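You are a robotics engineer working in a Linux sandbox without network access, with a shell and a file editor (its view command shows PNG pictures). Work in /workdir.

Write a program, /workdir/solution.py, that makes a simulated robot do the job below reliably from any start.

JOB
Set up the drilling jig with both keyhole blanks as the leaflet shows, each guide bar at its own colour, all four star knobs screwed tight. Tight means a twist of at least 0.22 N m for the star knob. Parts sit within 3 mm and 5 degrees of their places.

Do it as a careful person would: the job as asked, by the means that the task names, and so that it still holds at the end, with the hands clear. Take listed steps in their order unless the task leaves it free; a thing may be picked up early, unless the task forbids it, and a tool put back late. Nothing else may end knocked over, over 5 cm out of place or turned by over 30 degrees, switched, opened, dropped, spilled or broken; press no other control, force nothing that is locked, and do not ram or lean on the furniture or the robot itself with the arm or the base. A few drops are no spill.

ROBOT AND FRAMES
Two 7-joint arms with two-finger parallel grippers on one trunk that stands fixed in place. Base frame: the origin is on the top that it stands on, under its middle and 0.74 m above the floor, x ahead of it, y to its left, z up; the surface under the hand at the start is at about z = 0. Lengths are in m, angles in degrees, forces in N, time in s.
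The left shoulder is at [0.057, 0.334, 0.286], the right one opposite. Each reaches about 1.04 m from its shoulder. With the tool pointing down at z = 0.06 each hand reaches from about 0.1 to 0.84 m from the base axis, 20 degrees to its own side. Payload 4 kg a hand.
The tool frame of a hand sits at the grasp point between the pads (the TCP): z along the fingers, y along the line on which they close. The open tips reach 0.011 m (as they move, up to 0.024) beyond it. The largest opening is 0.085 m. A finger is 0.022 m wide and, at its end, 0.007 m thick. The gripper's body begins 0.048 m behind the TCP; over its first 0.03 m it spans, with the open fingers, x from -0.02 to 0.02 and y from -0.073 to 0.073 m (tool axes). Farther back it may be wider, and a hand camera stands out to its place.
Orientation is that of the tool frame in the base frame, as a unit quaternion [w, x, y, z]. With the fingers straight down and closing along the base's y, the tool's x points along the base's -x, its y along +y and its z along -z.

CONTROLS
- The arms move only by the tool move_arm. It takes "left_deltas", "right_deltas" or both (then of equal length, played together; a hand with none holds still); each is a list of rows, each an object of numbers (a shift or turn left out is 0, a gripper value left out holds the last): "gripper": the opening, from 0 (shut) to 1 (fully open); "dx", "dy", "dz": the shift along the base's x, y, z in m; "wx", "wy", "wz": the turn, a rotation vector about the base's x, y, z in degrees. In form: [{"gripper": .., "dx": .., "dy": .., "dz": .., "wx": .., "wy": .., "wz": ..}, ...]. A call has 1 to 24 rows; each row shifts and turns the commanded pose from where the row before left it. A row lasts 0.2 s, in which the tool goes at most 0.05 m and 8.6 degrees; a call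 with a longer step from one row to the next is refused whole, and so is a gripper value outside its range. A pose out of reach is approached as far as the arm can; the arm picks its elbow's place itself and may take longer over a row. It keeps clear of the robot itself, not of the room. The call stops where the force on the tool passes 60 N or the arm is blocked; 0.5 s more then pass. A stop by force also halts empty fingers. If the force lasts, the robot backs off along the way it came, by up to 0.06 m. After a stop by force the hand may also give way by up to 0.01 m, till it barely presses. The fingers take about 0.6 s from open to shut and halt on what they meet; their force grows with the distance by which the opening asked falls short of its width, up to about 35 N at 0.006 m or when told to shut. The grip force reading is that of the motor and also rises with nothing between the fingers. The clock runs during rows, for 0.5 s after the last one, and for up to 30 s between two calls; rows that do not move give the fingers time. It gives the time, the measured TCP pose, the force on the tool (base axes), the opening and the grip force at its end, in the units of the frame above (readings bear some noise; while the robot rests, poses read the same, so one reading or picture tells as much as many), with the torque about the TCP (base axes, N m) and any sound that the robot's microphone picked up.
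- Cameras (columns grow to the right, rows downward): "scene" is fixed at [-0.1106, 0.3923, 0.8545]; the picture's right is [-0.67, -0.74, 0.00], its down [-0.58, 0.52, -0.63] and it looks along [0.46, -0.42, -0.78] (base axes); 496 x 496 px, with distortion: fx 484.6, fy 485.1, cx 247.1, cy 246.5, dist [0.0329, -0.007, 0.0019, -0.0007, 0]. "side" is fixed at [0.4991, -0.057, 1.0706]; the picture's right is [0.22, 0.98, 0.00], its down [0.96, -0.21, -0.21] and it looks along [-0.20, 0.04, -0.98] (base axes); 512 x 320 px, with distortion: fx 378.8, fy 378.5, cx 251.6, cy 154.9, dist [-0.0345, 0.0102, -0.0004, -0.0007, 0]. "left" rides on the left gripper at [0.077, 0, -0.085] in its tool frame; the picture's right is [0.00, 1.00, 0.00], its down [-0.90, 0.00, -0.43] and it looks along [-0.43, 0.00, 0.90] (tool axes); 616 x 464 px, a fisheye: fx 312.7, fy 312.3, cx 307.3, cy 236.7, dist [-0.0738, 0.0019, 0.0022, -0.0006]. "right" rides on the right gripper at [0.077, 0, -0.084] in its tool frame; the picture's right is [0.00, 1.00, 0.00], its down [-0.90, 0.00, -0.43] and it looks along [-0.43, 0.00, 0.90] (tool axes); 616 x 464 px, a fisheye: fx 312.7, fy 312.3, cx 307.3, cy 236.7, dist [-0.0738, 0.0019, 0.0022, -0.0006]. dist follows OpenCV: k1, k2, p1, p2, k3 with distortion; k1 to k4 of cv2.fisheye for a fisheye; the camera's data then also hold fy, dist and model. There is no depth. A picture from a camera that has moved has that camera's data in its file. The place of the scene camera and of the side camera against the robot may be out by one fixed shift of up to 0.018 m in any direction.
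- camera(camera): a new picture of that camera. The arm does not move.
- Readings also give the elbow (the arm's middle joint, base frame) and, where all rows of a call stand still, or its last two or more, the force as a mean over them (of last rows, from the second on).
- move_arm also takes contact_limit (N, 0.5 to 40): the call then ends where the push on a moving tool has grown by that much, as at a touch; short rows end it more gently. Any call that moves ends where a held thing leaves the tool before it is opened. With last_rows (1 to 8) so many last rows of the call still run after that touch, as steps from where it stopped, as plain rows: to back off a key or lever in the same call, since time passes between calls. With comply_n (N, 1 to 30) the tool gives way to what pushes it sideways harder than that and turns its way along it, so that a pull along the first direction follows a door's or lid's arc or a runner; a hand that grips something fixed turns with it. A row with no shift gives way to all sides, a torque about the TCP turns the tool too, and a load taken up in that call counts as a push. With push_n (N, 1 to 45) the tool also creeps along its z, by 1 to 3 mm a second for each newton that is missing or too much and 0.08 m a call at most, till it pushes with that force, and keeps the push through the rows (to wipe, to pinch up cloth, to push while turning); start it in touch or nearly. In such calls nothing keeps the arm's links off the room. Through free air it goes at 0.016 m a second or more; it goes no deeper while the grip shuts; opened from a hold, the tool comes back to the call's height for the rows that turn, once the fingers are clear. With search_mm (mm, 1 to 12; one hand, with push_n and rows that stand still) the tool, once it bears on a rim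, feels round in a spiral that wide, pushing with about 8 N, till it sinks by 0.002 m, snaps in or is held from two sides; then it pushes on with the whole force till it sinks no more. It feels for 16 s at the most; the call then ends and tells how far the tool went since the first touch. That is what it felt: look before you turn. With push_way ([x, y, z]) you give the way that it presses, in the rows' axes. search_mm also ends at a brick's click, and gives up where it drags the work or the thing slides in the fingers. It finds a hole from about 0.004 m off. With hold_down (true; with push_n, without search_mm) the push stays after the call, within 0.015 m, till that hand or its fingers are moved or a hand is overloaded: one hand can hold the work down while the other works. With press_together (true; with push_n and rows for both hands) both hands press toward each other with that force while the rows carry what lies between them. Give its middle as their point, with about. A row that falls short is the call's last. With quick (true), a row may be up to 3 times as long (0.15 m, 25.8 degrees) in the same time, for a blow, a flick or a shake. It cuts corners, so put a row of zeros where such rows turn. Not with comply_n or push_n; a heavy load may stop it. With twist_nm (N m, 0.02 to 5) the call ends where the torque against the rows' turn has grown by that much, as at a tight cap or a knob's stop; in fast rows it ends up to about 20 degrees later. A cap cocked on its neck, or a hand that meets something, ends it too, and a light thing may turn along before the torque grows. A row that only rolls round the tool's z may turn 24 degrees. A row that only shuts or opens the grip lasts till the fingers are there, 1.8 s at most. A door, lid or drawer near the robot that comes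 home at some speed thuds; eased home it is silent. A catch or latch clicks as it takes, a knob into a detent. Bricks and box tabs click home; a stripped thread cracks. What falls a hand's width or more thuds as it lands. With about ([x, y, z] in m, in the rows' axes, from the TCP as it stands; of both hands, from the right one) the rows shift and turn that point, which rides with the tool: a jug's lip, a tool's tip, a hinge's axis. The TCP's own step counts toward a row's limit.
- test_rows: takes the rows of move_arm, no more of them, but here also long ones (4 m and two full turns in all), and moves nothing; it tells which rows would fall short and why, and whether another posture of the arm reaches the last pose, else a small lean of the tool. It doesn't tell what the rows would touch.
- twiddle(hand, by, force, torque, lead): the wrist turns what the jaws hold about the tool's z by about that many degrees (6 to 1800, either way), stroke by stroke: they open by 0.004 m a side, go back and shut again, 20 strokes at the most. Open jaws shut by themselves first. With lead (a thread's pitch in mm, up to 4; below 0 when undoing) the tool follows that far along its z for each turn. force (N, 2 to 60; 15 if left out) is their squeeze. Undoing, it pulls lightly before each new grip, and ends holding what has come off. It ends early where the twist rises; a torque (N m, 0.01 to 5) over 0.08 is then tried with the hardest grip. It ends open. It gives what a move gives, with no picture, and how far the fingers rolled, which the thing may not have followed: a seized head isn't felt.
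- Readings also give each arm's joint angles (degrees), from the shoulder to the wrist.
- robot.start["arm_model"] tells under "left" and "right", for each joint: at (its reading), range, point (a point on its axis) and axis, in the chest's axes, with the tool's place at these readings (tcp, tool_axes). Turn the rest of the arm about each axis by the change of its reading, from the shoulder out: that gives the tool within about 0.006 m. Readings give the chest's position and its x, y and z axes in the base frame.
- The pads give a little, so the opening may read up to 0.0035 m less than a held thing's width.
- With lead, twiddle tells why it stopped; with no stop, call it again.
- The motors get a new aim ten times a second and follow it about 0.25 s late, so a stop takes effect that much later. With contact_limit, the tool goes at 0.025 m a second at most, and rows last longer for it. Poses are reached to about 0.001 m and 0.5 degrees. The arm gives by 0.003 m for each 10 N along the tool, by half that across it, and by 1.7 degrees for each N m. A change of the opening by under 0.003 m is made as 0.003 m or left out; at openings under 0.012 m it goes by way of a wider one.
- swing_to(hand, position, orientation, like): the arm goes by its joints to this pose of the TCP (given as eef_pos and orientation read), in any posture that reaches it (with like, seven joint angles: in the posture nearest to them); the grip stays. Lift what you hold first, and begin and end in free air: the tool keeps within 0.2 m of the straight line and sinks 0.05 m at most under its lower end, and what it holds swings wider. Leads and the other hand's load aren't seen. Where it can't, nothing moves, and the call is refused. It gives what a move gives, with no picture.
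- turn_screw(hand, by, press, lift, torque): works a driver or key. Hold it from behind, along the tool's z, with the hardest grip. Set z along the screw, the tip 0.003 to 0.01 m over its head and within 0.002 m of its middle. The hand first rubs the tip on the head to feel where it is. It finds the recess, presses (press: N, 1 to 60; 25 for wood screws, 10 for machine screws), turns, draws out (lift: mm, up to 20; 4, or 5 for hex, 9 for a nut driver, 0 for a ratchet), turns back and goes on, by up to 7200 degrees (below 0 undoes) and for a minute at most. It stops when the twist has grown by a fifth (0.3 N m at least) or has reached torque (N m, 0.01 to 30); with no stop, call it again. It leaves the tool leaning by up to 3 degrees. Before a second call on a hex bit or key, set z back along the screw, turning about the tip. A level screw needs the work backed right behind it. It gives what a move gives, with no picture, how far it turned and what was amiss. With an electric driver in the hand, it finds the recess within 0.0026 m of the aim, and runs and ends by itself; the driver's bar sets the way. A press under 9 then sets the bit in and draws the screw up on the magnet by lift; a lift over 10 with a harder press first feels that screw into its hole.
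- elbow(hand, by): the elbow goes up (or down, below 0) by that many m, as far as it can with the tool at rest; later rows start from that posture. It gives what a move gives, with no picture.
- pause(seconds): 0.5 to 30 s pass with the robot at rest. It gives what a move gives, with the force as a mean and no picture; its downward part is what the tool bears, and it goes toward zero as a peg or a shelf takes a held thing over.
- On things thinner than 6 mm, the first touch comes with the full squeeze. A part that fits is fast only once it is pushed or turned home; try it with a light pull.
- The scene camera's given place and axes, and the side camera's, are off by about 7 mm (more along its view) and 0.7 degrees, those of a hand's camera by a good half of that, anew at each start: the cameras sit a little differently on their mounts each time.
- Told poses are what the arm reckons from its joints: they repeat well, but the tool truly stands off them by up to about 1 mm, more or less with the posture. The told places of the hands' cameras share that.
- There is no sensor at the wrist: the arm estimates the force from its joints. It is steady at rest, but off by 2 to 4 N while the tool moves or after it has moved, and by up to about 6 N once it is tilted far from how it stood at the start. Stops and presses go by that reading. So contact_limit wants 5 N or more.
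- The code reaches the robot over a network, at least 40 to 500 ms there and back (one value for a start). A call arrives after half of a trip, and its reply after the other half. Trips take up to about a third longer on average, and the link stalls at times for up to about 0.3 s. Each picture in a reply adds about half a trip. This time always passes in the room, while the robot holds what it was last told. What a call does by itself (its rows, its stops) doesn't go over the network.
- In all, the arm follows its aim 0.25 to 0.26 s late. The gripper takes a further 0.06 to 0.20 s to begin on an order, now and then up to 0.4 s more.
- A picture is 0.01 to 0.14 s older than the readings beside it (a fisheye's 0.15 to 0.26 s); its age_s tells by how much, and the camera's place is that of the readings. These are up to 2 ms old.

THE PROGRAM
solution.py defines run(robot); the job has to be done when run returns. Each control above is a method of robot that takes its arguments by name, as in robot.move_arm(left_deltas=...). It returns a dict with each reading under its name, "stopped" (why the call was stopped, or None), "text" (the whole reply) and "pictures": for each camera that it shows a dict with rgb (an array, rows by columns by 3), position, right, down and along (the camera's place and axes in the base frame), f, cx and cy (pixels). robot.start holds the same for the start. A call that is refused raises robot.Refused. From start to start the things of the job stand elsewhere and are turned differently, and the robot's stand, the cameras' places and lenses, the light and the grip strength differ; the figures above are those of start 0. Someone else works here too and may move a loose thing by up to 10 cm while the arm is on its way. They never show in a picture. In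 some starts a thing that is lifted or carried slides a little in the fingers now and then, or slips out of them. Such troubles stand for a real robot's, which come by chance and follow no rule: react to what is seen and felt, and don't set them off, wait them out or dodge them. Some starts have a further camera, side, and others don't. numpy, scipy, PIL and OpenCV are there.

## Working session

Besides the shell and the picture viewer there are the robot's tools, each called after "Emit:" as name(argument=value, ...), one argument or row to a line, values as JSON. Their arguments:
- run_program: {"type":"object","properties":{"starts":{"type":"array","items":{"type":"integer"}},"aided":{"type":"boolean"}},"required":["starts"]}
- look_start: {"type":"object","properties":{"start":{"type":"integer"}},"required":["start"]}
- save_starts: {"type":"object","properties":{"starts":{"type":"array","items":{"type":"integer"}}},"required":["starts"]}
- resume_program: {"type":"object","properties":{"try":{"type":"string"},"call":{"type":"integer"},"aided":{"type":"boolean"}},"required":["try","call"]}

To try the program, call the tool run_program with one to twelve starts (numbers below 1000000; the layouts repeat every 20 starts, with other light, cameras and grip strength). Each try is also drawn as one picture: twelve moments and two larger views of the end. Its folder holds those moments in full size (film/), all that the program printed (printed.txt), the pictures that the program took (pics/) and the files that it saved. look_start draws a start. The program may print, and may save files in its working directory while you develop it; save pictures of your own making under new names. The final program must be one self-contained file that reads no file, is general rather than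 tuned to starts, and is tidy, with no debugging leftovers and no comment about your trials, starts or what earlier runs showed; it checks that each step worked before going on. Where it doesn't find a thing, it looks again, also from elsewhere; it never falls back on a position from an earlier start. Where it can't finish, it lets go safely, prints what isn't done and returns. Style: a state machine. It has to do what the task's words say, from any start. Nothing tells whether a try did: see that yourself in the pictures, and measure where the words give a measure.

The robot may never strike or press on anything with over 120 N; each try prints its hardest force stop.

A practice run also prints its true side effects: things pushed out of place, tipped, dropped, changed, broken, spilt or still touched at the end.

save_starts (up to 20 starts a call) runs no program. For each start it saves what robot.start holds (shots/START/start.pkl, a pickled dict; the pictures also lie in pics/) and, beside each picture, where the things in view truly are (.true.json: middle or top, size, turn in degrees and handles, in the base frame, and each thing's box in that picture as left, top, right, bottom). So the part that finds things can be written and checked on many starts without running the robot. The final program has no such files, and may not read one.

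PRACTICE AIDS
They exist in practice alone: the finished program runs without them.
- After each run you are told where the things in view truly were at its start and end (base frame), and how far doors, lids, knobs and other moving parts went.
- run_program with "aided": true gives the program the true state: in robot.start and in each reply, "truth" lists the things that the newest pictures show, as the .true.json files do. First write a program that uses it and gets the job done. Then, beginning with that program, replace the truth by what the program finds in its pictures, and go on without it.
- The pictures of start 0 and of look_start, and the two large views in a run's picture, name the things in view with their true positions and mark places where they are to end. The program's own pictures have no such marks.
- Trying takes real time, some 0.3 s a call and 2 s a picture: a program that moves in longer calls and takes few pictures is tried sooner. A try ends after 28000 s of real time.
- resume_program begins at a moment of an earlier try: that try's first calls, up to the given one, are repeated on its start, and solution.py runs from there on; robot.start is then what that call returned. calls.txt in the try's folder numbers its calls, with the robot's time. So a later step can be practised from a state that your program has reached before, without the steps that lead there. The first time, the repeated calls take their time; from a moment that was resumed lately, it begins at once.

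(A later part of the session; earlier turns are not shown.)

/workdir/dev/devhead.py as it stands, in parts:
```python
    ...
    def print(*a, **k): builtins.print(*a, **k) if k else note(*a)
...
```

```bash
cd /workdir; awk '/== 10 /{f=1} f' runs/033_start112/notes.txt | cut -c1-150 | head -150
```

```text
== 10 red guide bar call 386
   red guide bar [339.6 -300.7 -0.7][0.0 -0.0 -1.6] 1.00 202
   plan right cost 3.2 grip [-0.0 22.0 44.7][0.0 -0.0 90.0]
   again [0.3 -0.1 0.0][0.0 0.0 -0.0] 0.98 202
   gripped 24.0 off [-0.2 0.1 0.2][-0.2 0.0 0.1]
   at seat [-0.3 0.3 -0.2] 1.00 146 open 24.0 call 403
   held [0.7 0.0 0.3][-0.1 -0.6 0.1] 0.76 0.72 0.61 160
   down [0.3 -0.1 0.2] [0.3 0.1 3.9] F [ 0.8  0.7 -0.2]
   down [0.1 -0.1 0.2] [0.6 0.2 -0.4] F [ 2.3 -0.6  4.3]
   check [0.0 0.8 -0.2][0.1 0.0 -0.0] 0.81 154
== 11 blue guide bar call 410
   blue guide bar [293.2 -298.7 -0.8][0.0 -0.0 -177.5] 0.92 202
   plan left cost 4.3 grip [-0.0 -22.0 44.7][-0.0 -0.0 -90.0]
   again [1.3 1.7 0.6][0.0 -0.0 0.1] 0.96 202
   gripped 24.0 off [0.3 -0.0 0.0][-0.0 -0.0 0.1]
   at seat [-0.1 0.0 0.2] 0.99 139 open 24.0 call 433
   held [0.3 0.6 -0.5][-0.1 0.1 -0.2] 0.85 0.58 0.58 169
   down [0.1 -0.1 0.1] [-0.5 -0.5 0.1] F [ 0.2  0.8 -0.8]
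   check [-0.4 -0.4 0.1][-0.0 -0.0 0.2] 0.82 152
== 12 drill bush call 439
   drill bush [382.2 -22.5 0.0][0.0 0.0 9.8] 1.07 1
   studied 3 [382.2 -22.5 11.2] tilt 0 level 0.7 0.98
   plan left cost 3.7 grip [-0.0 0.0 35.1][0.0 -0.0 0.0]
   again [-0.3 0.0 0.0][0.0 0.0 19.6] 0.92 1
   gripped 15.9 off [0.5 0.3 -0.2][0.2 0.1 0.3]
   at seat [-0.2 0.1 0.4] 0.98 98 open 15.9 call 467
   down [0.1 0.0 -0.1] [0.2 0.1 0.4] F [0.1 1.3 6.6]
   felt -0.0 True
== 13 drill bush call 474
   drill bush [375.2 22.6 0.0][0.0 0.0 0.5] 1.03 1
   studied 3 [375.5 22.6 10.5] tilt 0 level 0.0 0.98
   plan left cost 6.0 grip [-4.0 0.0 35.1][0.0 -0.0 0.0]
   again [0.6 0.3 0.0][0.0 0.0 16.4] 0.95 1
   gripped 15.9 off [0.5 0.3 0.2][-0.1 0.2 0.0]
   at seat [-0.1 -0.2 0.2] 1.00 92 open 15.9 call 502
   down [-0.0 0.5 -0.2] [0.6 -0.2 5.0] F [ 0.3  0.8 -0.3]
   high 5.0
   felt -0.1 True
== 14 drill bush call 511
   drill bush [190.3 -268.1 0.0][0.0 0.0 0.0] 1.15 1
   studied 3 [190.3 -267.8 10.5] tilt 0 level 0.0 1.04
   plan left cost 2.3 grip [-0.0 0.0 35.1][0.0 -0.0 0.0]
   again [0.0 0.0 0.0][0.0 0.0 -1.6] 0.99 1
   gripped 15.6 off [-0.2 -0.2 0.7][-0.0 0.2 0.1]
   at seat [-0.1 -0.1 0.0] 1.00 135 open 15.6 call 539
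   down [0.0 -0.1 -0.1] [0.6 -0.5 0.4] F [0.6 0.8 1.7]
   felt -0.0 True
== 15 drill bush call 546
   drill bush [374.6 126.8 0.0][0.0 0.0 8.2] 1.13 1
   studied 3 [374.9 126.8 10.5] tilt 0 level 0.0 1.05
   plan left cost 2.3 grip [-0.0 0.0 35.1][0.0 -0.0 0.0]
   again [0.4 -0.1 0.0][0.0 0.0 20.2] 0.98 1
   gripped 15.9 off [-0.1 -0.2 -0.2][0.1 0.1 -0.1]
   at seat [0.1 -0.1 0.3] 1.00 139 open 15.9 call 574
   down [-0.0 0.0 0.0] [-0.1 0.0 8.5] F [-0.8  1.1  0.1]
   down [-0.0 0.0 0.0] [-0.1 -0.1 8.4] F [-0.9  1.1  0.3]
   searched [-1.3 -0.4 -0.2] [-1.0 2.1 5.8] F [ 0.3 -0.7 -0.4]
   down [-1.3 -0.4 -0.2] [-1.0 2.1 5.8] F [ 0.2 -0.2  0.1]
   high 5.8
   high 4.0
   felt 2.8 True
CHECK: the drill bush isn't in its place
   recover call 587 at [218.0 -100.3 118.0][-0.2 -0.9 -150.3] open 0.0
   drill bush [217.3 -98.7 57.0][0.0 0.0 13.6] 1.09 1
   studied 3 [217.0 -99.3 67.5] tilt 180 level 57.0 0.74
   plan left cost 8.8 grip [-13.4 0.0 -3.2][-0.0 -125.0 -0.0] relay to [71.5 -148.4 7.6][-23.5 87.8 23.5]
   again [0.3 -0.1 0.0][-0.0 -0.0 -8.2] 1.05 1
   gripped 15.6 off [-0.4 0.3 0.2][-0.0 -0.1 0.1]
   set down [-0.0 -0.2 5.2]
   drill bush [98.3 -133.6 7.6][111.0 28.7 -111.0] 0.94 1
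   studied 3 [88.8 -138.7 8.0] tilt 90 level 0.4 0.90
   plan left cost 6.4 grip [-20.3 -0.0 28.2][-99.3 -0.0 150.1]
   again [0.0 -0.1 -1.1][0.0 0.0 0.0] 0.99 1
   gripped 15.6 off [0.1 0.3 -0.1][0.1 0.0 0.1]
   at seat [-0.1 -0.3 -0.0] 0.68 37 open 15.6 call 659
   hole [0.0 0.0 0.0] 0.00 12
   probe [0.0 0.0] [0.2 0.1 1.2] F [ 0.  -1.9  0.6]
   felt -0.5 True
== 16 drill bush call 668
   high 8.9
   high 8.4
   felt 8.2 True
CHECK: the drill bush isn't in its place
   recover call 675 at [311.0 -15.4 124.4][-0.6 0.1 -0.6] open 0.0
   drill bush [312.2 -15.0 78.0][-18.0 179.1 0.0] 0.98 1
   studied 3 [312.2 -15.0 67.5] tilt 180 level 57.0 0.52
STUDY: that is no drill bush, or it has been moved
   recover call 691 at [364.6 -89.3 101.7][-1.5 12.1 10.5] open 85.2
   drill bush [312.2 -15.3 78.0][-48.3 173.4 0.0] 0.97 1
   drill bush [312.0 -106.9 78.0][9.4 179.8 -0.0] 0.71 1
   drill bush [356.2 -569.4 21.0][-25.6 178.2 0.0] 0.68 1
   drill bush [355.9 -633.8 21.0][-12.8 179.5 0.0] 0.69 1
   drill bush [356.2 -699.3 21.0][-12.8 179.5 0.0] 0.65 1
   drill bush [356.3 -634.5 21.0][-31.6 177.2 0.0] 0.68 1
   drill bush [356.5 -570.1 21.0][-2.6 180.0 0.0] 0.73 1
   drill bush [356.5 -698.9 21.0][-12.8 179.5 0.0] 0.71 1
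no drill bush is known of; looking over the table again
   drill bush [215.9 -97.0 57.0][0.0 0.0 3.8] 1.03 1
   studied 3 [212.6 -96.1 64.3] tilt 90 level 56.7 0.36
STUDY: that is no drill bush, or it has been moved
   recover call 763 at [195.9 35.6 101.8][-12.8 7.0 121.7] open 84.9
   drill bush [129.4 -140.7 7.6][-36.7 84.5 36.7] 0.91 1
   drill bush [129.8 -140.9 7.6][-37.5 84.2 37.5] 0.88 1
   studied 3 [136.8 -132.8 7.9] tilt 90 level 0.3 0.89
   plan right cost 3.9 grip [-20.0 0.0 12.7][-108.3 -0.0 143.8] relay to [114.0 -13.0 7.6][0.0 90.0 0.0]
   again [0.0 -1.0 -0.3][0.0 0.0 0.0] 0.95 1
   gripped 15.6 off [0.3 0.2 -0.0][0.0 -0.2 0.3]
   set down [0.0 0.8 1.9]
   drill bush [114.9 -12.0 7.6][1.3 90.0 -1.3] 0.95 1
   studied 3 [125.1 -12.3 7.6] tilt 90 level 0.0 0.87
   plan left cost 6.4 grip [-20.0 -0.0 26.7][-108.3 -0.0 143.8]
   again [0.0 -1.8 -1.8][0.0 0.0 0.0] 0.90 1
   gripped 15.6 off [0.1 0.4 -0.3][-0.1 0.0 -0.1]
LINE_UP: stopped on the way: stopped in row 3 (left hand): the held thing left the tool; the commanded pose is now the measured one
   recover call 833 at [139.9 -13.7 122.9][25.0 0.2 178.3] open 0.0
   drill bush [151.9 -20.2 7.6][-101.8 40.7 101.8] 0.89 1
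   studied 3 [143.7 -12.6 8.0] tilt 90 level 0.4 0.87
   plan left cost 5.8 grip [-21.1 -4.1 23.5][8.6 -89.7 8.6] relay to [100.4 -59.2 7.6][0.0 90.0 0.0]
   again [0.0 -0.1 -0.2][-1.6 0.0 0.0] 0.90 1
   gripped 15.9 off [0.2 0.1 0.7][-0.1 0.1 0.1]
   set down [0.3 0.5 0.8]
   drill bush [100.3 -55.0 7.6][1.3 90.0 -1.3] 0.96 1
   studied 3 [110.5 -55.3 8.3] tilt 90 level 0.7 0.84
   plan left cost 4.8 grip [-20.0 -0.0 26.7][-108.3 -0.0 143.8]
   again [0.0 -0.3 -0.3][0.0 0.0 0.0] 0.90 1
   gripped 15.6 off [-0.2 0.4 0.6][-0.2 0.1 0.3]
   at seat [0.6 0.2 -0.1] 0.82 77 open 15.6 call 899
   hole [1.0 -3.1 0.0] 0.50 14
   probe [0.0 0.0] [0.0 -0.4 20.2] F [-1.  -2.   3.6]
   probe [0.0 0.0] [-0.1 -0.3 20.3] F [-1.5 -1.1  3. ]
   probe [0.0 1.1] [-0.2 0.9 20.2] F [-0.2 -2.1  3.5]
   probe [0.0 1.1] [-0.3 0.9 20.5] F [-0.8 -1.8  1.8]
   probe [-0.0 -1.1] [0.2 -0.1 19.6] F [-1.3 -1.3  2.3]
   probe [-0.0 -1.1] [0.0 -0.8 19.9] F [-0.8 -1.7  2.9]
   probe [0.0 2.2] [-0.5 1.5 18.9] F [-1.3 -1.3  0.8]
   probe [0.0 2.2] [0.2 1.8 19.1] F [-1.8 -1.6  1.7]
   probe [-0.0 -2.2] [0.1 -1.9 19.3] F [-1.1 -0.7  3.3]
   probe [-0.0 -2.2] [0.2 -1.9 19.4] F [-1.2  0.   3.3]
   probe [-1.1 0.0] [-0.9 0.0 18.8] F [-0.8 -0.3  2.2]
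   probe [-1.1 0.0] [-0.9 -0.2 18.9] F [-1.   0.1  2.8]
   probe [1.1 -0.0] [0.4 -0.2 18.5] F [-1.  -0.8  1.3]
   probe [1.1 -0.0] [0.3 0.0 18.7] F [-0.4 -1.1  2.3]
   probe [0.0 3.3] [-0.6 3.3 18.4] F [-2.1  0.1  3.6]
   probe [0.0 3.3] [0.4 3.3 18.4] F [-0.9 -0.7  3.8]
   probe [-0.0 -3.3] [0.0 -2.3 18.3] F [-2.1 -0.1  3. ]
   probe [-0.0 -3.3] [0.4 -2.9 18.4] F [-1.1 -0.2  2.2]
   down [-0.1 -0.4 -0.5] [-0.3 0.0 18.3] F [-1.2 -1.2  2.2]
   down [0.3 -0.3 -0.3] [-0.2 0.1 18.5] F [-1.2 -0.3  2.7]
   searched [-0.2 0.1 -0.1] [-1.5 0.8 18.2] F [-3.9 -2.7 10.2]
   down [-0.5 -0.3 -0.4] [-0.1 1.1 17.8] F [-2.8 -0.9  0.8]
```

View /workdir/runs/033_start116/film.png

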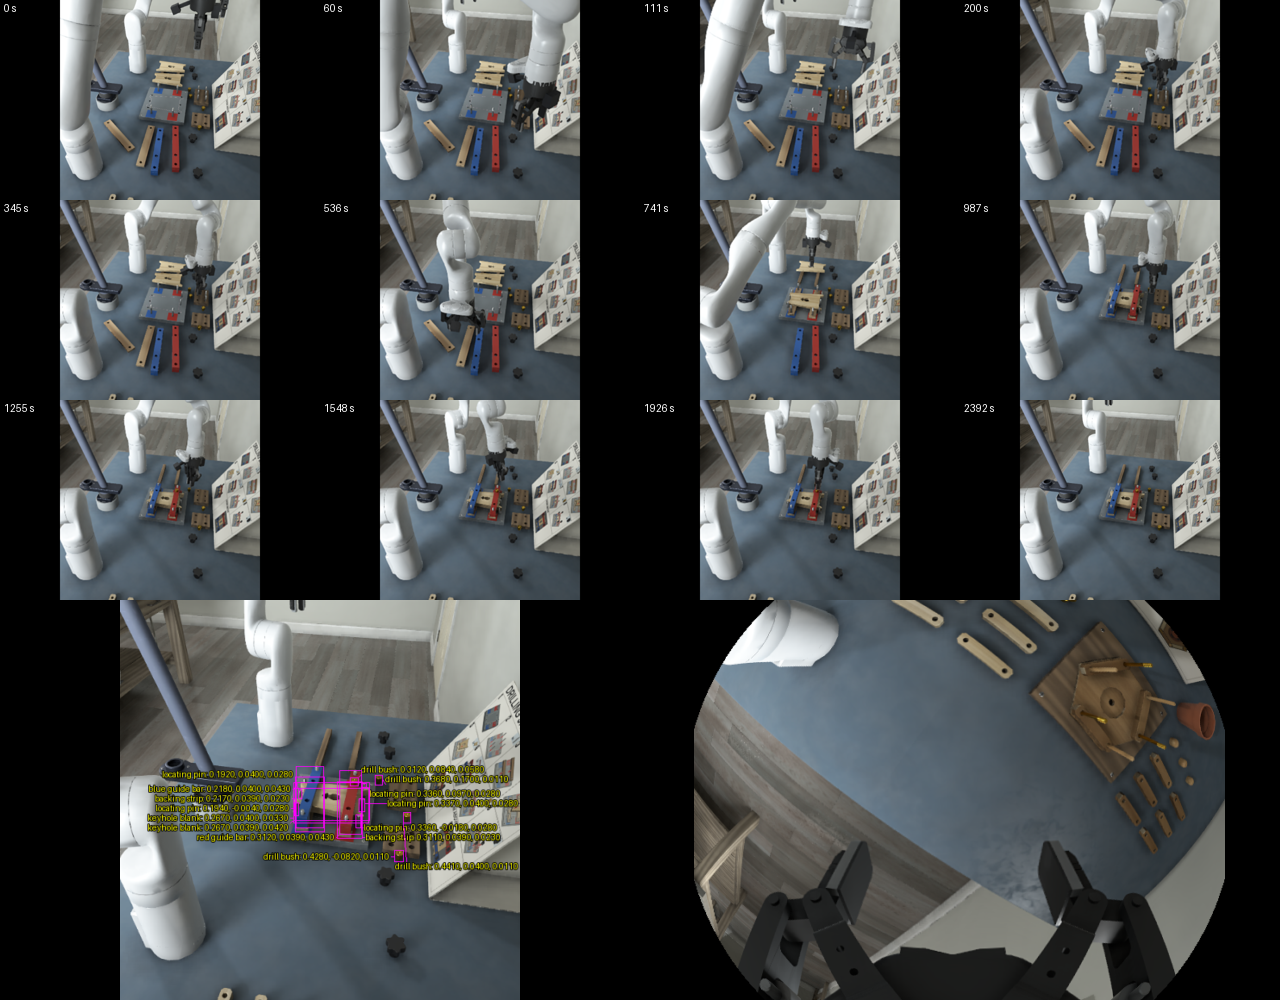

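View /workdir/runs/033_start112/film.png

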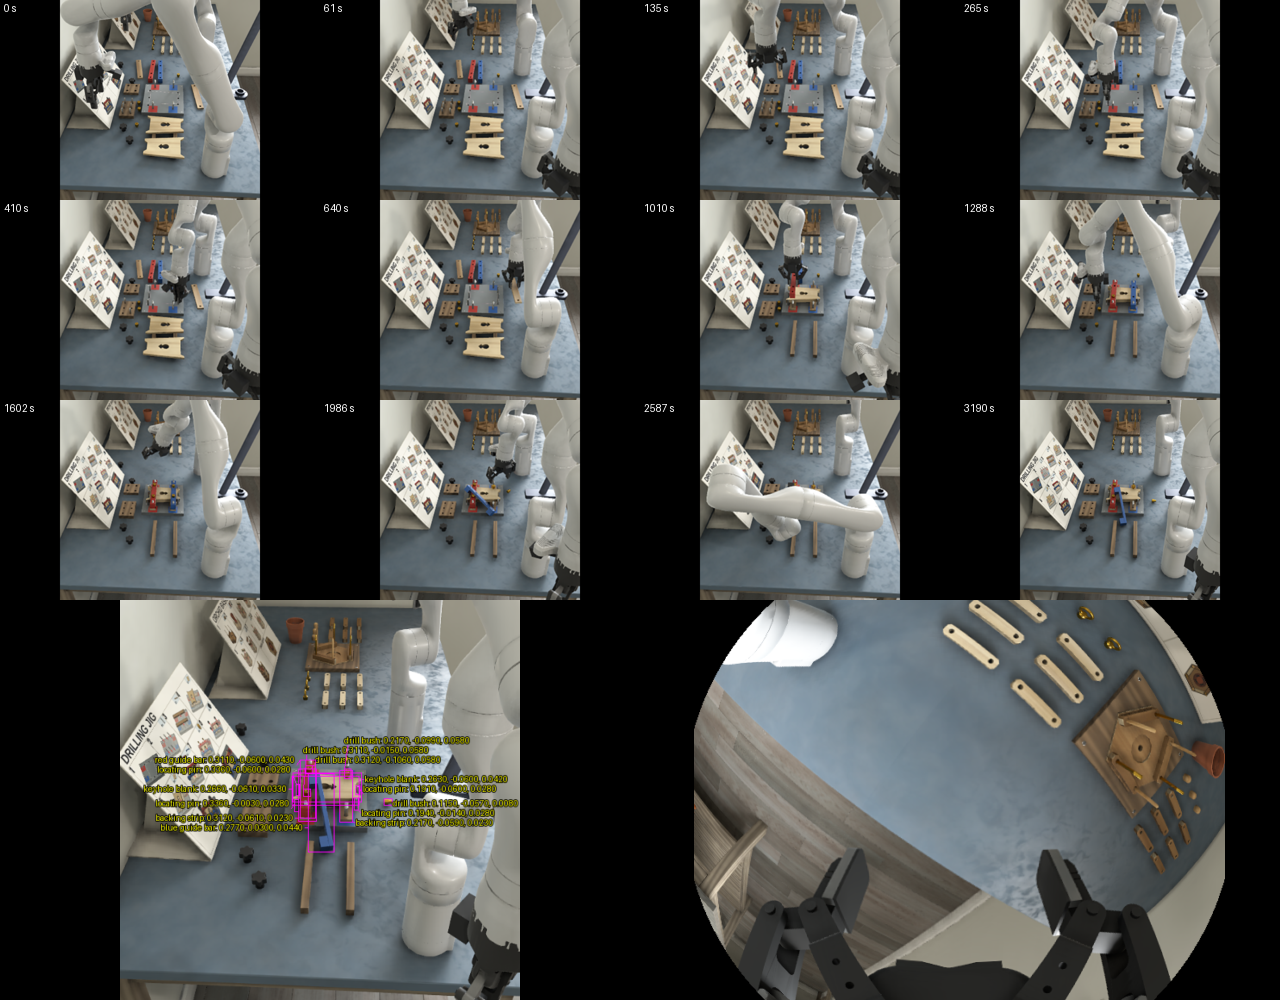

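```bash
cd /workdir; sed -n 55,112p runs/033_start116/notes.txt | cut -c1-150 | grep -v "again\|plan\|gripped"; echo; dev/lg 033_start116 372 381 200; echo;  dev/lg 033_start116 426 441 200
```

```text
== 6 locating pin call 232
   felt 0.2 True
== 6 locating pin call 237
   felt 0.2 True
== 6 locating pin call 242
   felt 0.1 True
== 6 backing strip call 247
   backing strip [232.9 -199.7 -0.0][-0.0 -0.0 -0.0] 0.98 156
   at seat [-0.0 0.4 -0.2] 0.99 168 open 29.9 call 265
   held [-0.1 0.5 1.4][-0.1 -0.5 -0.0] 0.78 0.58 0.63 86
   down [0.5 -0.1 -0.1] [0.0 -0.1 21.9] F [1.3 1.2 1.8]
   down [0.1 -0.2 -0.1] [0.0 0.1 12.0] F [2.1 0.7 1.3]
   searched [-3.6 0.2 -0.5] [-0.6 0.7 -1.8] F [0.2 1.4 0.9]
   down [-3.7 0.1 -0.4] [-0.5 0.6 -1.9] F [0.4 2.1 1.5]
   check [0.0 -0.2 -0.1][0.0 0.0 -0.5] 0.98 107
== 7 backing strip call 274
   backing strip [112.4 -174.4 -0.3][-0.0 0.0 -129.9] 1.00 156
   at seat [-0.0 0.2 -0.1] 0.99 158 open 29.9 call 292
   held [-0.5 0.1 0.8][-0.0 -0.3 -0.2] 0.65 0.52 0.62 85
   down [0.2 -0.2 0.1] [0.7 -0.7 -1.4] F [ 0.1  0.9 -0.2]
   check [0.5 -0.9 -0.3][-0.0 -0.0 0.1] 0.97 113
== 8 keyhole blank call 298
   keyhole blank [250.6 233.6 17.2][0.0 -0.1 0.0] 0.99 167
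   at seat [0.1 0.1 -0.2] 0.98 198 open 35.7 call 322
   held [2.0 0.0 2.3][-0.3 3.6 1.8] 0.79 0.81 0.68 80
   down [0.3 0.0 0.1] [-0.2 0.2 -1.0] F [ 1.2 -0.6 -1.2]
   check [0.3 0.4 -0.5][-0.0 -0.0 -0.0] 0.92 125
== 9 keyhole blank call 330
   keyhole blank [250.0 356.8 17.5][-0.0 -0.0 -180.0] 0.98 167
   at seat [-0.1 0.5 0.0] 0.99 174 open 36.0 call 348
   held [0.4 0.2 0.6][-0.0 -0.4 -0.4] 0.90 0.84 0.80 69
   down [0.1 -0.0 0.0] [0.4 0.1 -1.0] F [ 0.4 -1.5  4.3]
   check [0.1 0.1 -0.7][0.0 -0.0 0.2] 0.92 130
== 10 red guide bar call 356
   red guide bar [343.5 -198.4 -0.7][-0.0 0.0 -172.7] 0.99 202
   at seat [0.4 0.3 0.0] 0.99 142 open 24.1 call 374
   held [0.3 -0.1 1.5][0.0 -0.4 0.0] 0.66 0.59 0.48 88
   down [0.1 0.0 -0.1] [0.4 0.5 3.0] F [-0.4 -0.5  3.7]
   check [0.9 0.2 2.0][-0.1 -0.0 0.0] 0.85 157
== 11 blue guide bar call 380
   blue guide bar [280.7 -223.1 -0.8][0.0 -0.0 3.8] 0.91 202

372 t=835.1 right: 1rows dx=0.6 dz=-7.4 -> [311.4 62.0 127.4] F [2.2 -0.3 -1.5] open 0.0241 
374 camera right
375 t=838.3 right: 1rows dz=-6.5 -> [311.8 62.0 120.7] F [1.5 -0.8 -0.1] open 0.0241 
376 t=842.0 right: 13rows dz=-49.9 contact_limit: 8 -> [311.7 62.5 76.8] F [-0.4 -0.5 3.7] open 0.0241 
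377 t=843.5 right: 1rows g=0.34352941176470586 -> [311.7 62.4 76.8] F [1.3 0.6 0.2] open 0.0292 
378 t=845.4 right: 5rows dz=50.0 -> [310.8 62.0 127.1] F [1.3 0.2 -0.4] open 0.0292 
380 camera right
381 t=858.2 swing_to hand: right position: [0.358 -0.136 0.131]  -> [357.8 -136.2 131.4] F [1.1 0.4 -0.4] open 0.0292 

427 camera left
428 t=994.6 left: 1rows dz=-6.9 -> [311.7 85.2 99.4] F [1.2 1.1 -1.3] open 0.016 
429 t=996.1 left: 5rows dz=-19.8 contact_limit: 8 -> [311.8 85.1 96.5] F [-0.6 0.8 1.1] open 0.016 
430 t=997.5 left: 5rows dz=-17.2 contact_limit: 8 -> [311.9 85.0 96.5] F [-1.0 0.5 0.7] open 0.016 
431 t=1003.1 left: 2rows push_n: 12 push_way: [0 0 -1] search_mm: 4 -> [314.4 86.9 86.8] F [1.3 -0.3 0.7] open 0.016 
432 t=1004.5 left: 2rows dz=-7.5 contact_limit: 8 -> [314.4 86.9 86.8] F [0.9 0.0 1.7] open 0.016 
433 t=1005.9 left: 1rows g=0.24705882352941178 -> [314.4 86.9 86.7] F [1.1 0.5 1.2] open 0.0218 
434 t=1007.6 left: 4rows dz=35.0 -> [313.7 87.0 122.3] F [-1.5 2.8 -2.2] open 0.0218 
435 t=1009.2 left: 1rows dx=-2.2 dy=-1.7 dz=-12.8 g=0.0 -> [311.9 85.3 108.9] F [1.6 1.5 -0.2] open 0.0 
436 t=1011.2 left: 6rows dz=-20.7 contact_limit: 6 -> [312.2 84.6 97.1] F [1.3 1.0 -0.3] open 0.0 
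437 t=1014.1 left: 10rows push_n: 25 push_way: [0 0 -1] -> [312.4 84.6 97.0] F [-2.6 5.5 25.8] open 0.0 
438 t=1017.0 left: 10rows push_n: 45 push_way: [0 0 -1] -> [312.5 84.6 96.9] F [-5.6 7.2 44.6] open 0.0 
439 t=1018.4 left: 3rows dz=25.0 -> [312.0 85.4 102.4] F [-0.2 1.1 0.3] open 0.0 
440 t=1019.7 left: 2rows dx=0.5 dy=-0.7 dz=17.7 -> [312.3 83.7 120.3] F [-0.1 1.3 -0.9] open 0.0 
441 t=1021.2 left: 1rows g=0.24705882352941178 -> [312.3 83.8 120.4] F [0.2 1.1 -1.0] open 0.0207 
```

```bash
cd /workdir; cat exp.py; cat build.py; ls dev | tr '\n' ' '; python3 - <<'E'
import glob,re
for kind in ("red guide bar","blue guide bar","backing strip","keyhole blank"):
    out=[]
    for f in sorted(glob.glob('runs/0[2-3]*/notes.txt')):
        t=open(f).read()
        for m in re.finditer(r"== \d+ "+kind+r".*?(?=\n==|\Z)",t,re.S):
            hs=re.findall(r"(down|searched) \[.*?\] \[\S+ \S+ (\S+)\]",m.group(0))
            ck=re.findall(r"check \[\S+ \S+ (\S+?)\]",m.group(0))
            if hs and (float(hs[-1][1])>1.0 or (len(hs)>1 and any(1<float(h[1])<7 for h in hs)) or any(float(c)>1.0 for c in ck)):
                out.append(f[5:-10]+":"+",".join(h[0][0]+h[1] for h in hs)+"|"+",".join(ck))
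    print(kind,len(out)); print("  "+"\n  ".join(out))
E
```

```text
import sys,glob
src=''.join(open(f).read() for f in sorted(glob.glob('src/*.py')))
out=src+open('dev/devhead.py').read()+'\ndef checkpoint(*a): pass\n'+open(sys.argv[1]).read()
compile(out,'solution.py','exec'); open('solution.py','w').write(out)
import sys,glob,re,pickle
src=''.join(open(f).read() for f in sorted(glob.glob('src/*.py')))
if sys.argv[1:]==['final']:
    out=''.join(l for l in src.splitlines(True) if not l.rstrip().endswith('# DEV'))
else:
    res=open(sys.argv[1],'rb').read() if sys.argv[1:] else None
    if sys.argv[2:]:
        d=pickle.loads(res); d['n']=int(sys.argv[2]); d['arm']=sys.argv[3]
        for a in d['arms'].values(): a['parked']=False
        res=pickle.dumps(d)
    if res: print('resume at call',pickle.loads(res)['n'])
    out=src+open('dev/devhead.py').read()+f'RESUME = {res!r}\n'+open('dev/devtail.py').read()
compile(out,'solution.py','exec'); open('solution.py','w').write(out)
ba.py ba2.py ba3.py base0.py cam.py devhead.py devtail.py drops.py dry.py e1.py e2.py e3.py e4.py e5.py e6.py e7.py he0.npy lg lib.py main_survey.py mk6.py mk7.py mock.py nv ov.py pv.py src_v19 src_v24 src_v29 src_v30 sub.py t1.py t10.py t11.py t12.py t13.py t14.py t15.py t16.py t17.py t18.py t19.py t2.py t20.py t21.py t22.py t23.py t24.py t25.py t26.py t27.py t28.py t29.py t3.py t30.py t31.py t32.py t33.py t34.py t35.py t36.py t37.py t38.py t39.py t4.py t40.py t41.py t42.py t43.py t44.py t5.py t6.py t7.py t8.py t9.py truth.py red guide bar 12
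  024_start70:d2.7|-0.7
  024_start72:d3.7,s-1.2,d-1.2|-0.7
  024_start74:d2.1|1.3
  024_start75:d2.6|-0.4
  024_start76:d22.2,s1.5,d-1.4|-0.3
  029_start80:d3.2,d-0.7|-0.5
  029_start94:d1.2|-0.7
  033_start103:d4.5,d4.4,s-0.5,d-0.5|-0.4
  033_start110:d3.6,d3.5,s-1.3,d-1.3|-0.4
  033_start112:d3.9,d-0.4|-0.2
  033_start114:d3.9,d3.9,s-1.0,d-1.0|-0.6
  033_start116:d3.0|2.0
blue guide bar 8
  021_start22:d3.1,s-1.4,d-1.4|-0.7
  024_start74:d1.5|-0.1
  024_start75:d2.5|1.4
  029_start84:d1.3|0.8
  033_start106:d2.2|-0.3,0.8
  033_start107:d21.8,d21.8,s1.4,d1.4|-0.2
  033_start110:d3.3,d-1.2|-0.4
  033_start117:d2.5|0.9
backing strip 1
  024_start74:d6.0,s-1.6,d-1.6|-0.7
keyhole blank 1
  021_start23:d11.2|
```

```bash
cd /workdir; python3 - <<'E'
import glob,re
for kind in ("drill bush","locating pin"):
    out=[];n=0
    for f in sorted(glob.glob('runs/0[2-3]*/notes.txt')):
        t=open(f).read()
        for m in re.finditer(r"== (\d+) "+kind+r".*?(?=\n==|\Z)",t,re.S):
            s=m.group(0); n+='gripped' in s
            if 'high' in s:
                ev=re.findall(r"(down|searched) \[.*?\] \[(\S+ \S+ \S+)\]|(high|felt) (\S+)",s)
                out.append(f[5:-10]+" #"+m.group(1)+": "+" ".join((e[0][0]+e[1].split()[2]+(f"({','.join(e[1].split()[:2])})" if e[0]=='searched' else '')) if e[0] else e[2][0].upper()+e[3] for e in ev)[:150])
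    print(kind,len(out),n); print("  "+"\n  ".join(out[:70]))
E
```

```text
drill bush 63 112
  021_start21 #12: d3.7 H3.6 F-0.1
  021_start21 #13: d8.4 s3.3(-0.6,1.3) d3.6 H3.8 H1.6 F-0.8
  021_start21 #15: d8.1 s2.3(-0.1,0.6) d2.3 H4.1 F-0.5
  021_start22 #12: d6.5 s4.8(0.8,2.2) d4.7 H4.9 F-0.0
  021_start22 #13: d9.3 s5.5(0.1,0.8) d4.6 H3.7 H1.6 F-0.2
  021_start22 #15: d8.4 s4.9(2.3,2.4) d4.5 H4.3 F-0.3
  021_start27 #12: d8.0 s4.7(1.0,1.4) d3.2 H3.5 H1.4 F-1.1
  024_start63 #12: d7.6 s2.9(0.2,3.6) d2.9 H5.8 H2.0 F-0.1
  024_start63 #14: d5.4 H5.2 F0.6
  024_start66 #12: d7.0 s5.1(-0.4,3.9) d5.1 H5.8 H3.4 F0.8
  024_start66 #13: d10.2 s4.5(-0.6,-1.3) d3.7 H4.7 H3.0 F0.2
  024_start66 #14: d2.5 H2.4 F-0.3
  024_start70 #12: d4.7 H3.6 H1.2 F-0.8
  024_start70 #13: d6.0 H5.2 H1.7 F-1.0
  024_start71 #12: d4.3 H3.6 H1.4 F-0.5
  024_start71 #14: d4.3 H4.1 F0.1
  024_start71 #15: d6.0 H5.5 F0.5
  024_start72 #15: d8.3 s3.4(2.8,1.8) d2.3 H3.7 H1.4 F-0.1
  024_start75 #12: d5.6 H4.6 F0.9
  024_start75 #13: d7.4 s5.3(-1.0,3.0) d5.2 H6.1 H1.8 F-0.1
  024_start75 #14: d5.8 H3.9 H1.8 F0.1
  024_start76 #12: d3.2 H2.2 F-0.3
  024_start77 #12: d4.6 H4.8 F1.0
  024_start77 #13: d4.6 H4.4 F-0.1
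  029_start80 #12: d10.0 d9.7 s2.5(-2.5,1.2) d2.3 H1.9 F-0.3
  029_start80 #13: d3.4 H2.7 F-0.4
  029_start80 #15: d8.4 d5.9 H5.4 H3.0 F-0.5
  029_start82 #12: d3.7 H3.1 F-0.4
  029_start82 #13: d5.6 H4.3 F-0.2
  029_start82 #15: d5.2 H4.9 F-0.3
  029_start84 #12: d3.3 H3.7 F0.1
  029_start84 #15: d3.0 H3.6 F0.4
  029_start85 #15: d4.7 H4.0 F-0.2
  029_start89 #12: d8.1 d7.6 s3.2(2.1,0.9) d3.2 H3.9 H1.1 F-0.6
  029_start89 #13: d6.5 d6.5 s2.8(0.1,1.3) d2.3 H3.4 H1.6 F-0.3
  029_start89 #15: d3.6 H3.3 F-0.3
  029_start91 #12: d4.3 H4.1 H1.5 F-0.4
  029_start91 #15: d7.4 d5.8 H6.1 H2.0 F-0.5
  029_start94 #15: d6.9 d6.9 s2.4(-0.8,0.4) d2.4 H5.4 H1.7 F1.1
  031_start80 #12: d8.6 d8.3 s2.3(-2.3,-0.6) d2.2 H3.9 F-0.3
  031_start80 #14: H5.7 H1.5 F-0.7
  031_start80 #15: d7.5 d7.6 s-0.1(-1.0,-2.4) d-0.2 H2.3 F-0.3
  033_start103 #12: H4.5 F-0.2
  033_start103 #14: d6.8 d5.6 H6.3 H3.3 F-0.1
  033_start103 #15: d6.7 d6.2 s2.9(1.5,3.5) d2.1 H4.6 H2.1 F-0.3
  033_start106 #12: d6.3 d6.3 s2.1(-0.8,2.7) d0.9 H1.3 F-0.4
  033_start106 #13: d9.3 d9.3 s4.9(0.2,2.6) d4.5 H5.0 H2.6 F-0.3
  033_start106 #14: d10.4 d9.6 s2.7(-0.2,1.2) d2.7 H2.2 F-0.1
  033_start107 #12: d7.9 d6.0 H5.6 F-0.2
  033_start107 #13: H4.1 F-0.7
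  033_start110 #12: d7.4 d6.0 H5.6 H3.5 F-0.8
  033_start110 #13: d8.1 d5.7 H5.5 F-0.2
  033_start112 #13: d5.0 H5.0 F-0.1
  033_start112 #15: d8.5 d8.4 s5.8(-1.0,2.1) d5.8 H5.8 H4.0 F2.8 F-0.5
  033_start112 #16: H8.9 H8.4 F8.2 d18.3 d18.5 s18.2(-1.5,0.8) d17.8 s17.8(0.3,2.2) d18.1 s17.9(0.1,3.7) d17.7 d18.0 d17.9 s17.5(-2.2,-0.2) d17.7 s17.6(-0.5,1.3) d17.5 s1
  033_start114 #12: H5.6 H2.1 F-1.0
  033_start114 #14: d3.9 H3.6 F-0.6
  033_start114 #15: d4.2 H3.1 F-0.5
  033_start115 #12: d5.3 H5.1 F0.3
  033_start115 #14: d4.9 H3.2 F-0.8
  033_start116 #12: d14.2 d14.2 s4.5(2.7,1.4) d4.5 H4.7 H4.6 F4.5 d23.5 d20.0 s16.9(-0.6,3.0) d16.8 s16.4(-5.9,4.5) d16.0 s10.9(-9.1,8.4) d10.9 d21.3 d21.3 s21.1(2.1,0.0)
  033_start117 #12: d7.0 d5.1 H3.8 H1.4 F-0.6
  033_start117 #14: H3.8 F-0.5
locating pin 0 200
  
```

```bash
cd /workdir; cat dev/devhead.py dev/devtail.py dev/mk7.py; cat src/6_cell.py | sed -n 1,175p
```

```text
# DEVTOOLS
import pickle, time, os
LOG = []
def note(*a): print(*a)
def quiet():
    global note, print
    import builtins
    f = open('notes.txt', 'w')
    def note(*a): builtins.print(*a, file=f, flush=True)
    def print(*a, **k): builtins.print(*a, **k) if k else note(*a)
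def mm(v): return '[' + ' '.join(f'{x * 1e3:.1f}' for x in np.ravel(v)) + ']'
def show(T): return mm(T[:3, 3]) + '[' + ' '.join(f'{x / DEG:.1f}' for x in rotation_between(np.eye(4), T)) + ']'
class Logged:
    def __init__(s, robot):
        s.r = robot; s.start = robot.start; s.Refused = robot.Refused; s.n = 0; s.f = open('log.txt', 'w')
    def __getattr__(s, name):
        def call(**k):
            s.n += 1
            d = {a: (f"{len(v)}rows " + ' '.join(f"{q}={sum(r.get(q, 0) for r in v) * (1e3 if q[0] == 'd' else 1):.1f}" for q in ROW_KEYS) + f" g={v[0].get('gripper')}" if a.endswith('deltas') else np.round(v, 3).tolist() if isinstance(v, (list, float)) else v) for a, v in k.items()}
            try: r = getattr(s.r, name)(**k)
            except s.Refused as e:
                print(s.n, name, d, 'REFUSED', e, file=s.f, flush=True); raise
            h = k.get('hand') or k.get('camera') or ('left' if 'left_deltas' in k else 'right' if 'right_deltas' in k else getattr(s, '__dict__').get('h', 'left')); s.h = h
            if name not in ('pause', 'camera') and h + '_eef_pos' in r:
                extra = ' | '.join(l for l in r['text'].split('\n') if not l.split(':')[0].strip() in r and l.strip())
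                print(s.n, f"t={r['clock']}", name, d, '->', mm(r[h + '_eef_pos']), 'F', r[h + '_wrist_force'], 'M', r[h + '_ft_torque'], 'open', r[h + '_opening'], 'q', r[h + '_joint angles'], extra, file=s.f, flush=True)
            elif name == 'camera': print(s.n, 'camera', h, file=s.f, flush=True)
            return r
        return call
def skip_to(job, left):
    while len(job.done) < 20 - left or (job.todo and any(job.step is o for o in job.done) and len(job.done) not in (6, 16)):
        s = job.todo.pop(0); job.book([o for o in job.done if o is not s] + [s])

def checkpoint(job, state):
    if state in (State.NEXT_STEP,) or SAVE_ALL:
        r = job.robot
        job.robot = job.cell.robot = None
        for a in job.cell.arms: a.robot = None
        album = job.album
        for p in album: p._classes = None
        try:
            s = job.sighting; job.sighting = None
            d = dict(n=r.n, state=state.name, todo=20 - len(job.done), plate=job.cell.plate, leaflets=[(b.T, b.half) for b in job.cell.leaflets],
                     arms={a.name: dict(mount=a.mount, grey=a.grey, plate=a.plate, parked=a.parked, calibrated=a.calibrated) for a in job.cell.arms},
                     arm=job.cell.arm.name, mount={a.name: a.mount for a in job.cell.arms}, grey={a.name: a.grey for a in job.cell.arms})
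            pickle.dump(d, open('cal.pkl', 'wb')); f = f'ck{len(job.done):02d}.pkl'; os.path.exists(f) or pickle.dump(d, open(f, 'wb'))
        finally:
            job.robot = job.cell.robot = r; job.sighting = s
            for a in job.cell.arms: a.robot = r
SAVE_ALL = False

def run(robot):
    t0 = time.process_time()
    robot = Logged(robot); quiet()
    job = Job(robot)
    if RESUME:
        d = pickle.loads(RESUME); c = job.cell
        robot.n = d['n']; c.plate, c.leaflets = d['plate'], [Box(*b) for b in d['leaflets']]
        for a in c.arms:
            a.__dict__.update(d['arms'][a.name])
            if a.name == d['arm']: c.arm = a
        skip_to(job, d['todo'])
        job.run(State.SURVEY)
    else:
        job.run()
    import builtins; builtins.print('left', 20 - len(job.done), 'cpu', round(time.process_time() - t0))
# mk7.py RUN CK COUNT TILT: drop COUNT parts of the step's kind from a tilted hand, then do the job
import sys,pickle
run,ck,count,tilt=sys.argv[1:5]
d=pickle.load(open(f'runs/{run}/ck{ck}.pkl','rb')); print(d['n'])
open('dev/e7.py','w').write(f'''RESUME = {pickle.dumps(d)!r}
class Dropper(Job):
    left = {count}; used = []
    def plan(self):
        if not self.left: return Job.plan(self)
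        T = self.sighting.pose; kind = self.step.kind
        holds = [(s, g) for s, g in holds_on(kind, T) if -31 < rotation_between(np.eye(4), g.tool @ POINTING_DOWN)[1] / DEG < -29]
        self.plan_made = best_plan(self.cell, self.sighting, holds, twins(kind, T, kind.period), self.sighting.clutter)
        if not self.plan_made: raise Setback('no tilted grip')
        self.relaying = False
        return State.PICK
    def line_up(self):
        if not self.left: return Job.line_up(self)
        c, arm, kind = self.cell, self.arm, self.step.kind
        floors = [not_bare(p, self.screens()) for p in self.album[-8:]]
        spots = [s[0] for f in floors for s in free_spots(c, kind, c.plate, f) if all(apart(s[0], u) > 0.1 for u in self.used)]
        opts = []
        for s in spots:
            for yaw in np.arange(0, 360, 20) * DEG:
                T = tool_pose(s[:3, 3] + 0.1 * UP, yaw, (30 - {tilt}) * DEG)
                opts.append((c.reach_cost(arm, T) + c.change_cost(arm, T) + c.air_cost(T) + 100 * (apply(T, BODY_POINTS)[:, 2].min() < 0.025), T))
        for cost, T in sorted(opts, key=lambda o: o[0])[:6]:
            try: c.travel(arm, T, self.load()); break
            except Setback as e: note('drop', cost, e)
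        note('dropping', show(arm.T @ self.held), 'tilt', np.arccos((arm.T @ self.held)[2, 2]) / DEG)
        self.used.append(T); self.release(); arm.call('pause', seconds=1.5); arm.rise(0.08)
        self.left -= 1; self.setbacks = 0
        if not self.left:
            self.mishap = True; return State.SURVEY
        return State.FIND
def run(robot):
    robot = Logged(robot); quiet(); job = Dropper(robot); d = pickle.loads(RESUME); c = job.cell
    robot.n = d['n']; c.plate, c.leaflets = d['plate'], [Box(*b) for b in d['leaflets']]
    for a in c.arms:
        a.__dict__.update(d['arms'][a.name])
        if a.name == d['arm']: c.arm = a
    skip_to(job, d['todo'])
    job.todo = [s for s in job.todo if s.kind is job.step.kind]
    job.run(State.SURVEY)
''')

# ---------------------------------------------------------------- both arms among the obstacles

BODY_POINTS = np.vstack([box.skin(20 * MM) for box in HAND_BODY])
LOW_THINGS = 0.032      # loose parts and their holders are all lower than this
IMPOSSIBLE = 100.0      # a cost that rules a choice out


@lru_cache(maxsize=64)
def finger_points(opening, pitch):
    return np.vstack([box.skin(pitch) for box in finger_boxes(opening)])


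def penalty(room, wanted, needed):
    """A cost that rises as the room shrinks below what is wanted, and is impossible below what is needed."""
    return 4 * max(0.0, 1 - room / wanted) ** 2 + (IMPOSSIBLE + 1e4 * (needed - room) if room < needed else 0)


Way = namedtuple("Way", "corners postures")     # from one end of a route: straight moves, then swings


class Router:
    """Finds a clear way for one hand: straight up, by swings of the joints, and straight down."""

    def __init__(self, cell, arm, goal, load, opening):
        self.cell, self.arm, self.ends = cell, arm, (arm.aim, goal)
        self.boxes = cell.obstacles() + cell.other(arm).solids()
        self.cloud = np.vstack([BODY_POINTS] + [box.skin(8 * MM) for box in load]
                               + [finger_points(round(width, 3), 12 * MM) for width in (arm.opening, opening)])
        self.end_rooms = [clearance(apply(T, self.cloud), self.boxes) for T in self.ends]
        self.slack = min(0.0, arm.posture(arm.aim).slack - 0.005)
        self.link_room = min(0.005, cell.link_room(arm, arm.forward(arm.joints)[1]) - 0.005)
        self.hang = -min(apply(pose(rotation=T[:3, :3]), self.cloud)[:, 2].min() for T in self.ends)
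        self.height = self.hang + max(box.T[2, 3] + box.half[2] for box in cell.jig) + 0.022 + 0.03 * (cell.failed_flights % 4)

    def clear(self, T):
        """Whether the hand has room at T; near the ends it needs no more than it has there."""
        needed = min([0.012] + [room - 2 * MM + 0.1 * np.linalg.norm((T - end)[:3, 3])
                                for end, room in zip(self.ends, self.end_rooms)])
        return clearance(apply(T, self.cloud), self.boxes) >= needed

    def can_glide(self, corners):
        poses = [T for A, B in zip(corners, corners[1:]) if not np.allclose(A, B) for T in between(A, B, 0.015)]
        return all(posture.slack >= self.slack and abs(posture.joints[6]) < 173 * DEG and self.clear(T)
                   for T, posture in zip(poses, map(self.arm.posture, poses)))

    @staticmethod
    def sweep(a, b):
        """About how far the hand goes between two postures."""
        return (np.abs(b - a) * [0.6, 0.6, 0.4, 0.5, 0.3, 0.3, 0.12]).max()

    def can_swing(self, a, b):
        return all(apply(T, self.cloud)[:, 2].min() >= LOW_THINGS + 0.025 and self.clear(T)
                   and self.cell.link_room(self.arm, links) >= self.link_room
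                   for T, links in map(self.arm.forward, np.linspace(a, b, int(self.sweep(a, b) / 0.015) + 2)[1:-1]))

    def way_up(self, side, attempt):
        arm, T = self.arm, self.ends[side]
        aside = shift(*self.cell.random.normal(0, 0.04, 2)) @ T if attempt > 3 else T
        top = shift(z=max(0.0, self.height + [0, 0.04, 0.1, 0.17][attempt % 4] - T[2, 3])) @ aside
        joints = arm.posture(top).joints
        if side == 0:
            joints = arm.joints + wrap(joints - arm.posture(T).joints)
        return Way([T, aside, top], [joints]) if self.can_glide([T, aside, top]) else None

    def way_to(self, joints, ways):
        near = sorted(ways, key=lambda way: self.sweep(way.postures[-1], joints))[:3]
        return next((Way(way.corners, way.postures + [joints]) for way in near if self.can_swing(way.postures[-1], joints)), None)

    def stopover(self):
        """A random clear posture somewhere between the ends."""
        arm, uniform = self.arm, self.cell.random.uniform
        low, high = np.sort([arm.bearing(T) for T in self.ends]) + np.array([-15, 15]) * DEG
        place = apply(planar(*arm.shoulder[:2], uniform(low, high)), [uniform(0.12, 0.55), 0, self.height + uniform(0, 0.3)])
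        T = tool_pose(place, uniform(0, 2 * np.pi))
        joints, slack, _ = arm.posture(T)
        return joints if slack > 0 and max(abs(joints[0]), abs(joints[6])) < 168 * DEG and self.clear(T) else None

    def route(self, tries):
        """The straight moves out, the postures to swing through and the straight moves in; None if there is no way."""
        start, goal = self.ends
        near = apart(start, goal) < 0.03 and np.linalg.norm(rotation_between(start, goal)) < 20 * DEG
        if near and min(start[2, 3], goal[2, 3]) - self.hang > LOW_THINGS + 0.01 and self.can_glide(self.ends):
            return [], [], [goal]
        trees = [], []
        for attempt in range(tries):
            stopover = self.stopover() if attempt > 3 and attempt % 5 else None
            for side in (0, 1):
                if stopover is not None:
                    way = self.way_to(stopover, trees[side])
                else:
                    way = self.way_up(side, attempt) if attempt < 4 or attempt % 5 == 0 else None
                if way:
                    trees[side].append(way)
                    if other := self.way_to(way.postures[-1], trees[1 - side]):
                        out, into = (other, way) if side else (way, other)
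                        return out.corners, out.postures + into.postures[::-1], into.corners[::-1]
        return None


class Cell:
    """Chooses poses and paths for the hands; one works while the other is parked."""

    def __init__(self, robot):
        self.robot, self.readings = robot, dict(robot.start)
        self.arms = [Arm(robot, self.readings, name) for name in ("left", "right")]
        self.arm = None
        self.plate = np.eye(4)
        self.leaflets = []
        self.jig = BARE_JIG                         # in the plate's frame; grows as parts go on
        self.pins = []                              # the pins that still stand in their block
        self.failed_grips = []                      # tool poses at which taking a part didn't work
        self.failed_flights = 0                     # in a row; each makes the next go higher
        self.random = np.random.default_rng(0)

    def other(self, arm):
        return self.arms[arm is self.arms[0]]

    def furniture(self):
        bases = [cylinder(52, (0, 350)).at(shift(*arm.shoulder[:2])) for arm in self.arms]
        return TRUNK + bases + self.leaflets

    def obstacles(self):
        unknown = [] if self.leaflets else [ANY_LEAFLET]
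        return self.furniture() + placed(self.jig + [WALL] + FAR_ENDS + unknown, self.plate) + self.pins

    def link_room(self, arm, links):
        return clearance(arm.spine(links), TRUNK + [WALL.at(self.plate)] + self.leaflets, 0.1) - 0.05

    def reach_cost(self, arm, T):
        """How awkward the pose is for this arm: reach, wrist range, and its links near the trunk or the wall."""
        joints, slack, links = arm.posture(T)
        return (penalty(slack, 0.04, 0.0) + penalty(np.pi - abs(joints[6]), 40 * DEG, 12 * DEG)
                + penalty(abs(joints[5]), 20 * DEG, 0.0) + penalty(self.link_room(arm, links), 0.03, 0.005))

    def body_cost(self, T, boxes, wanted=0.015):
        return penalty(clearance(apply(T, BODY_POINTS), boxes, wanted), wanted, 4 * MM)

    def air_cost(self, T):
        """How near to anything the open hand would be at T."""
        boxes, fingers = self.obstacles(), apply(T, finger_points(FULL_OPENING, 12 * MM))
        return self.body_cost(T, boxes, 0.03) + penalty(clearance(fingers, boxes), 0.03, 0.01)

    def change_cost(self, arm, T):
        """The bother of getting there: waking a parked arm, and turning the wrist."""
        return 1.5 * (arm is not self.arm) + 0.25 * abs(arm.posture(T).joints[6] - arm.joints[6])

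    # ------------------------------------------------------------ paths

    def fly(self, arm, goal, load=(), opening=None, tries=150):
        """Take the hand, with the boxes it holds (tool frame), through free air to the goal."""
        route = Router(self, arm, goal, load, arm.opening if opening is None else opening).route(tries)
        if route is None:
            raise Setback("no clear path")
        out, postures, into = route
        self.failed_flights += 1
        for T in out:
            if not np.allclose(T, arm.aim, atol=MM):
                arm.glide(T)
        hops = [joints for a, b in zip(postures, postures[1:]) if a is not b
                for joints in np.linspace(a, b, int(np.abs(b - a)[:2].max() / (55 * DEG)) + 2)[1:]]
        for joints in hops:
            arm.swing(into[0] if joints is hops[-1] else arm.forward(joints)[0], joints)
        for A, B in zip(into, into[1:-1]):
            if not np.allclose(A, B, atol=MM) and not np.allclose(B, goal, atol=MM):
                arm.glide(B)
        arm.glide(goal, opening=opening)
        if np.linalg.norm((arm.T - goal)[:3, 3]) > 5 * MM or np.linalg.norm(rotation_between(arm.T, goal)) > 3 * DEG:
            arm.forget_aim()
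            raise Setback("the hand fell short")
        self.failed_flights = 0

    def travel(self, arm, goal, load=(), opening=None):
        self.park(self.other(arm))
        self.arm, arm.parked = arm, False
```

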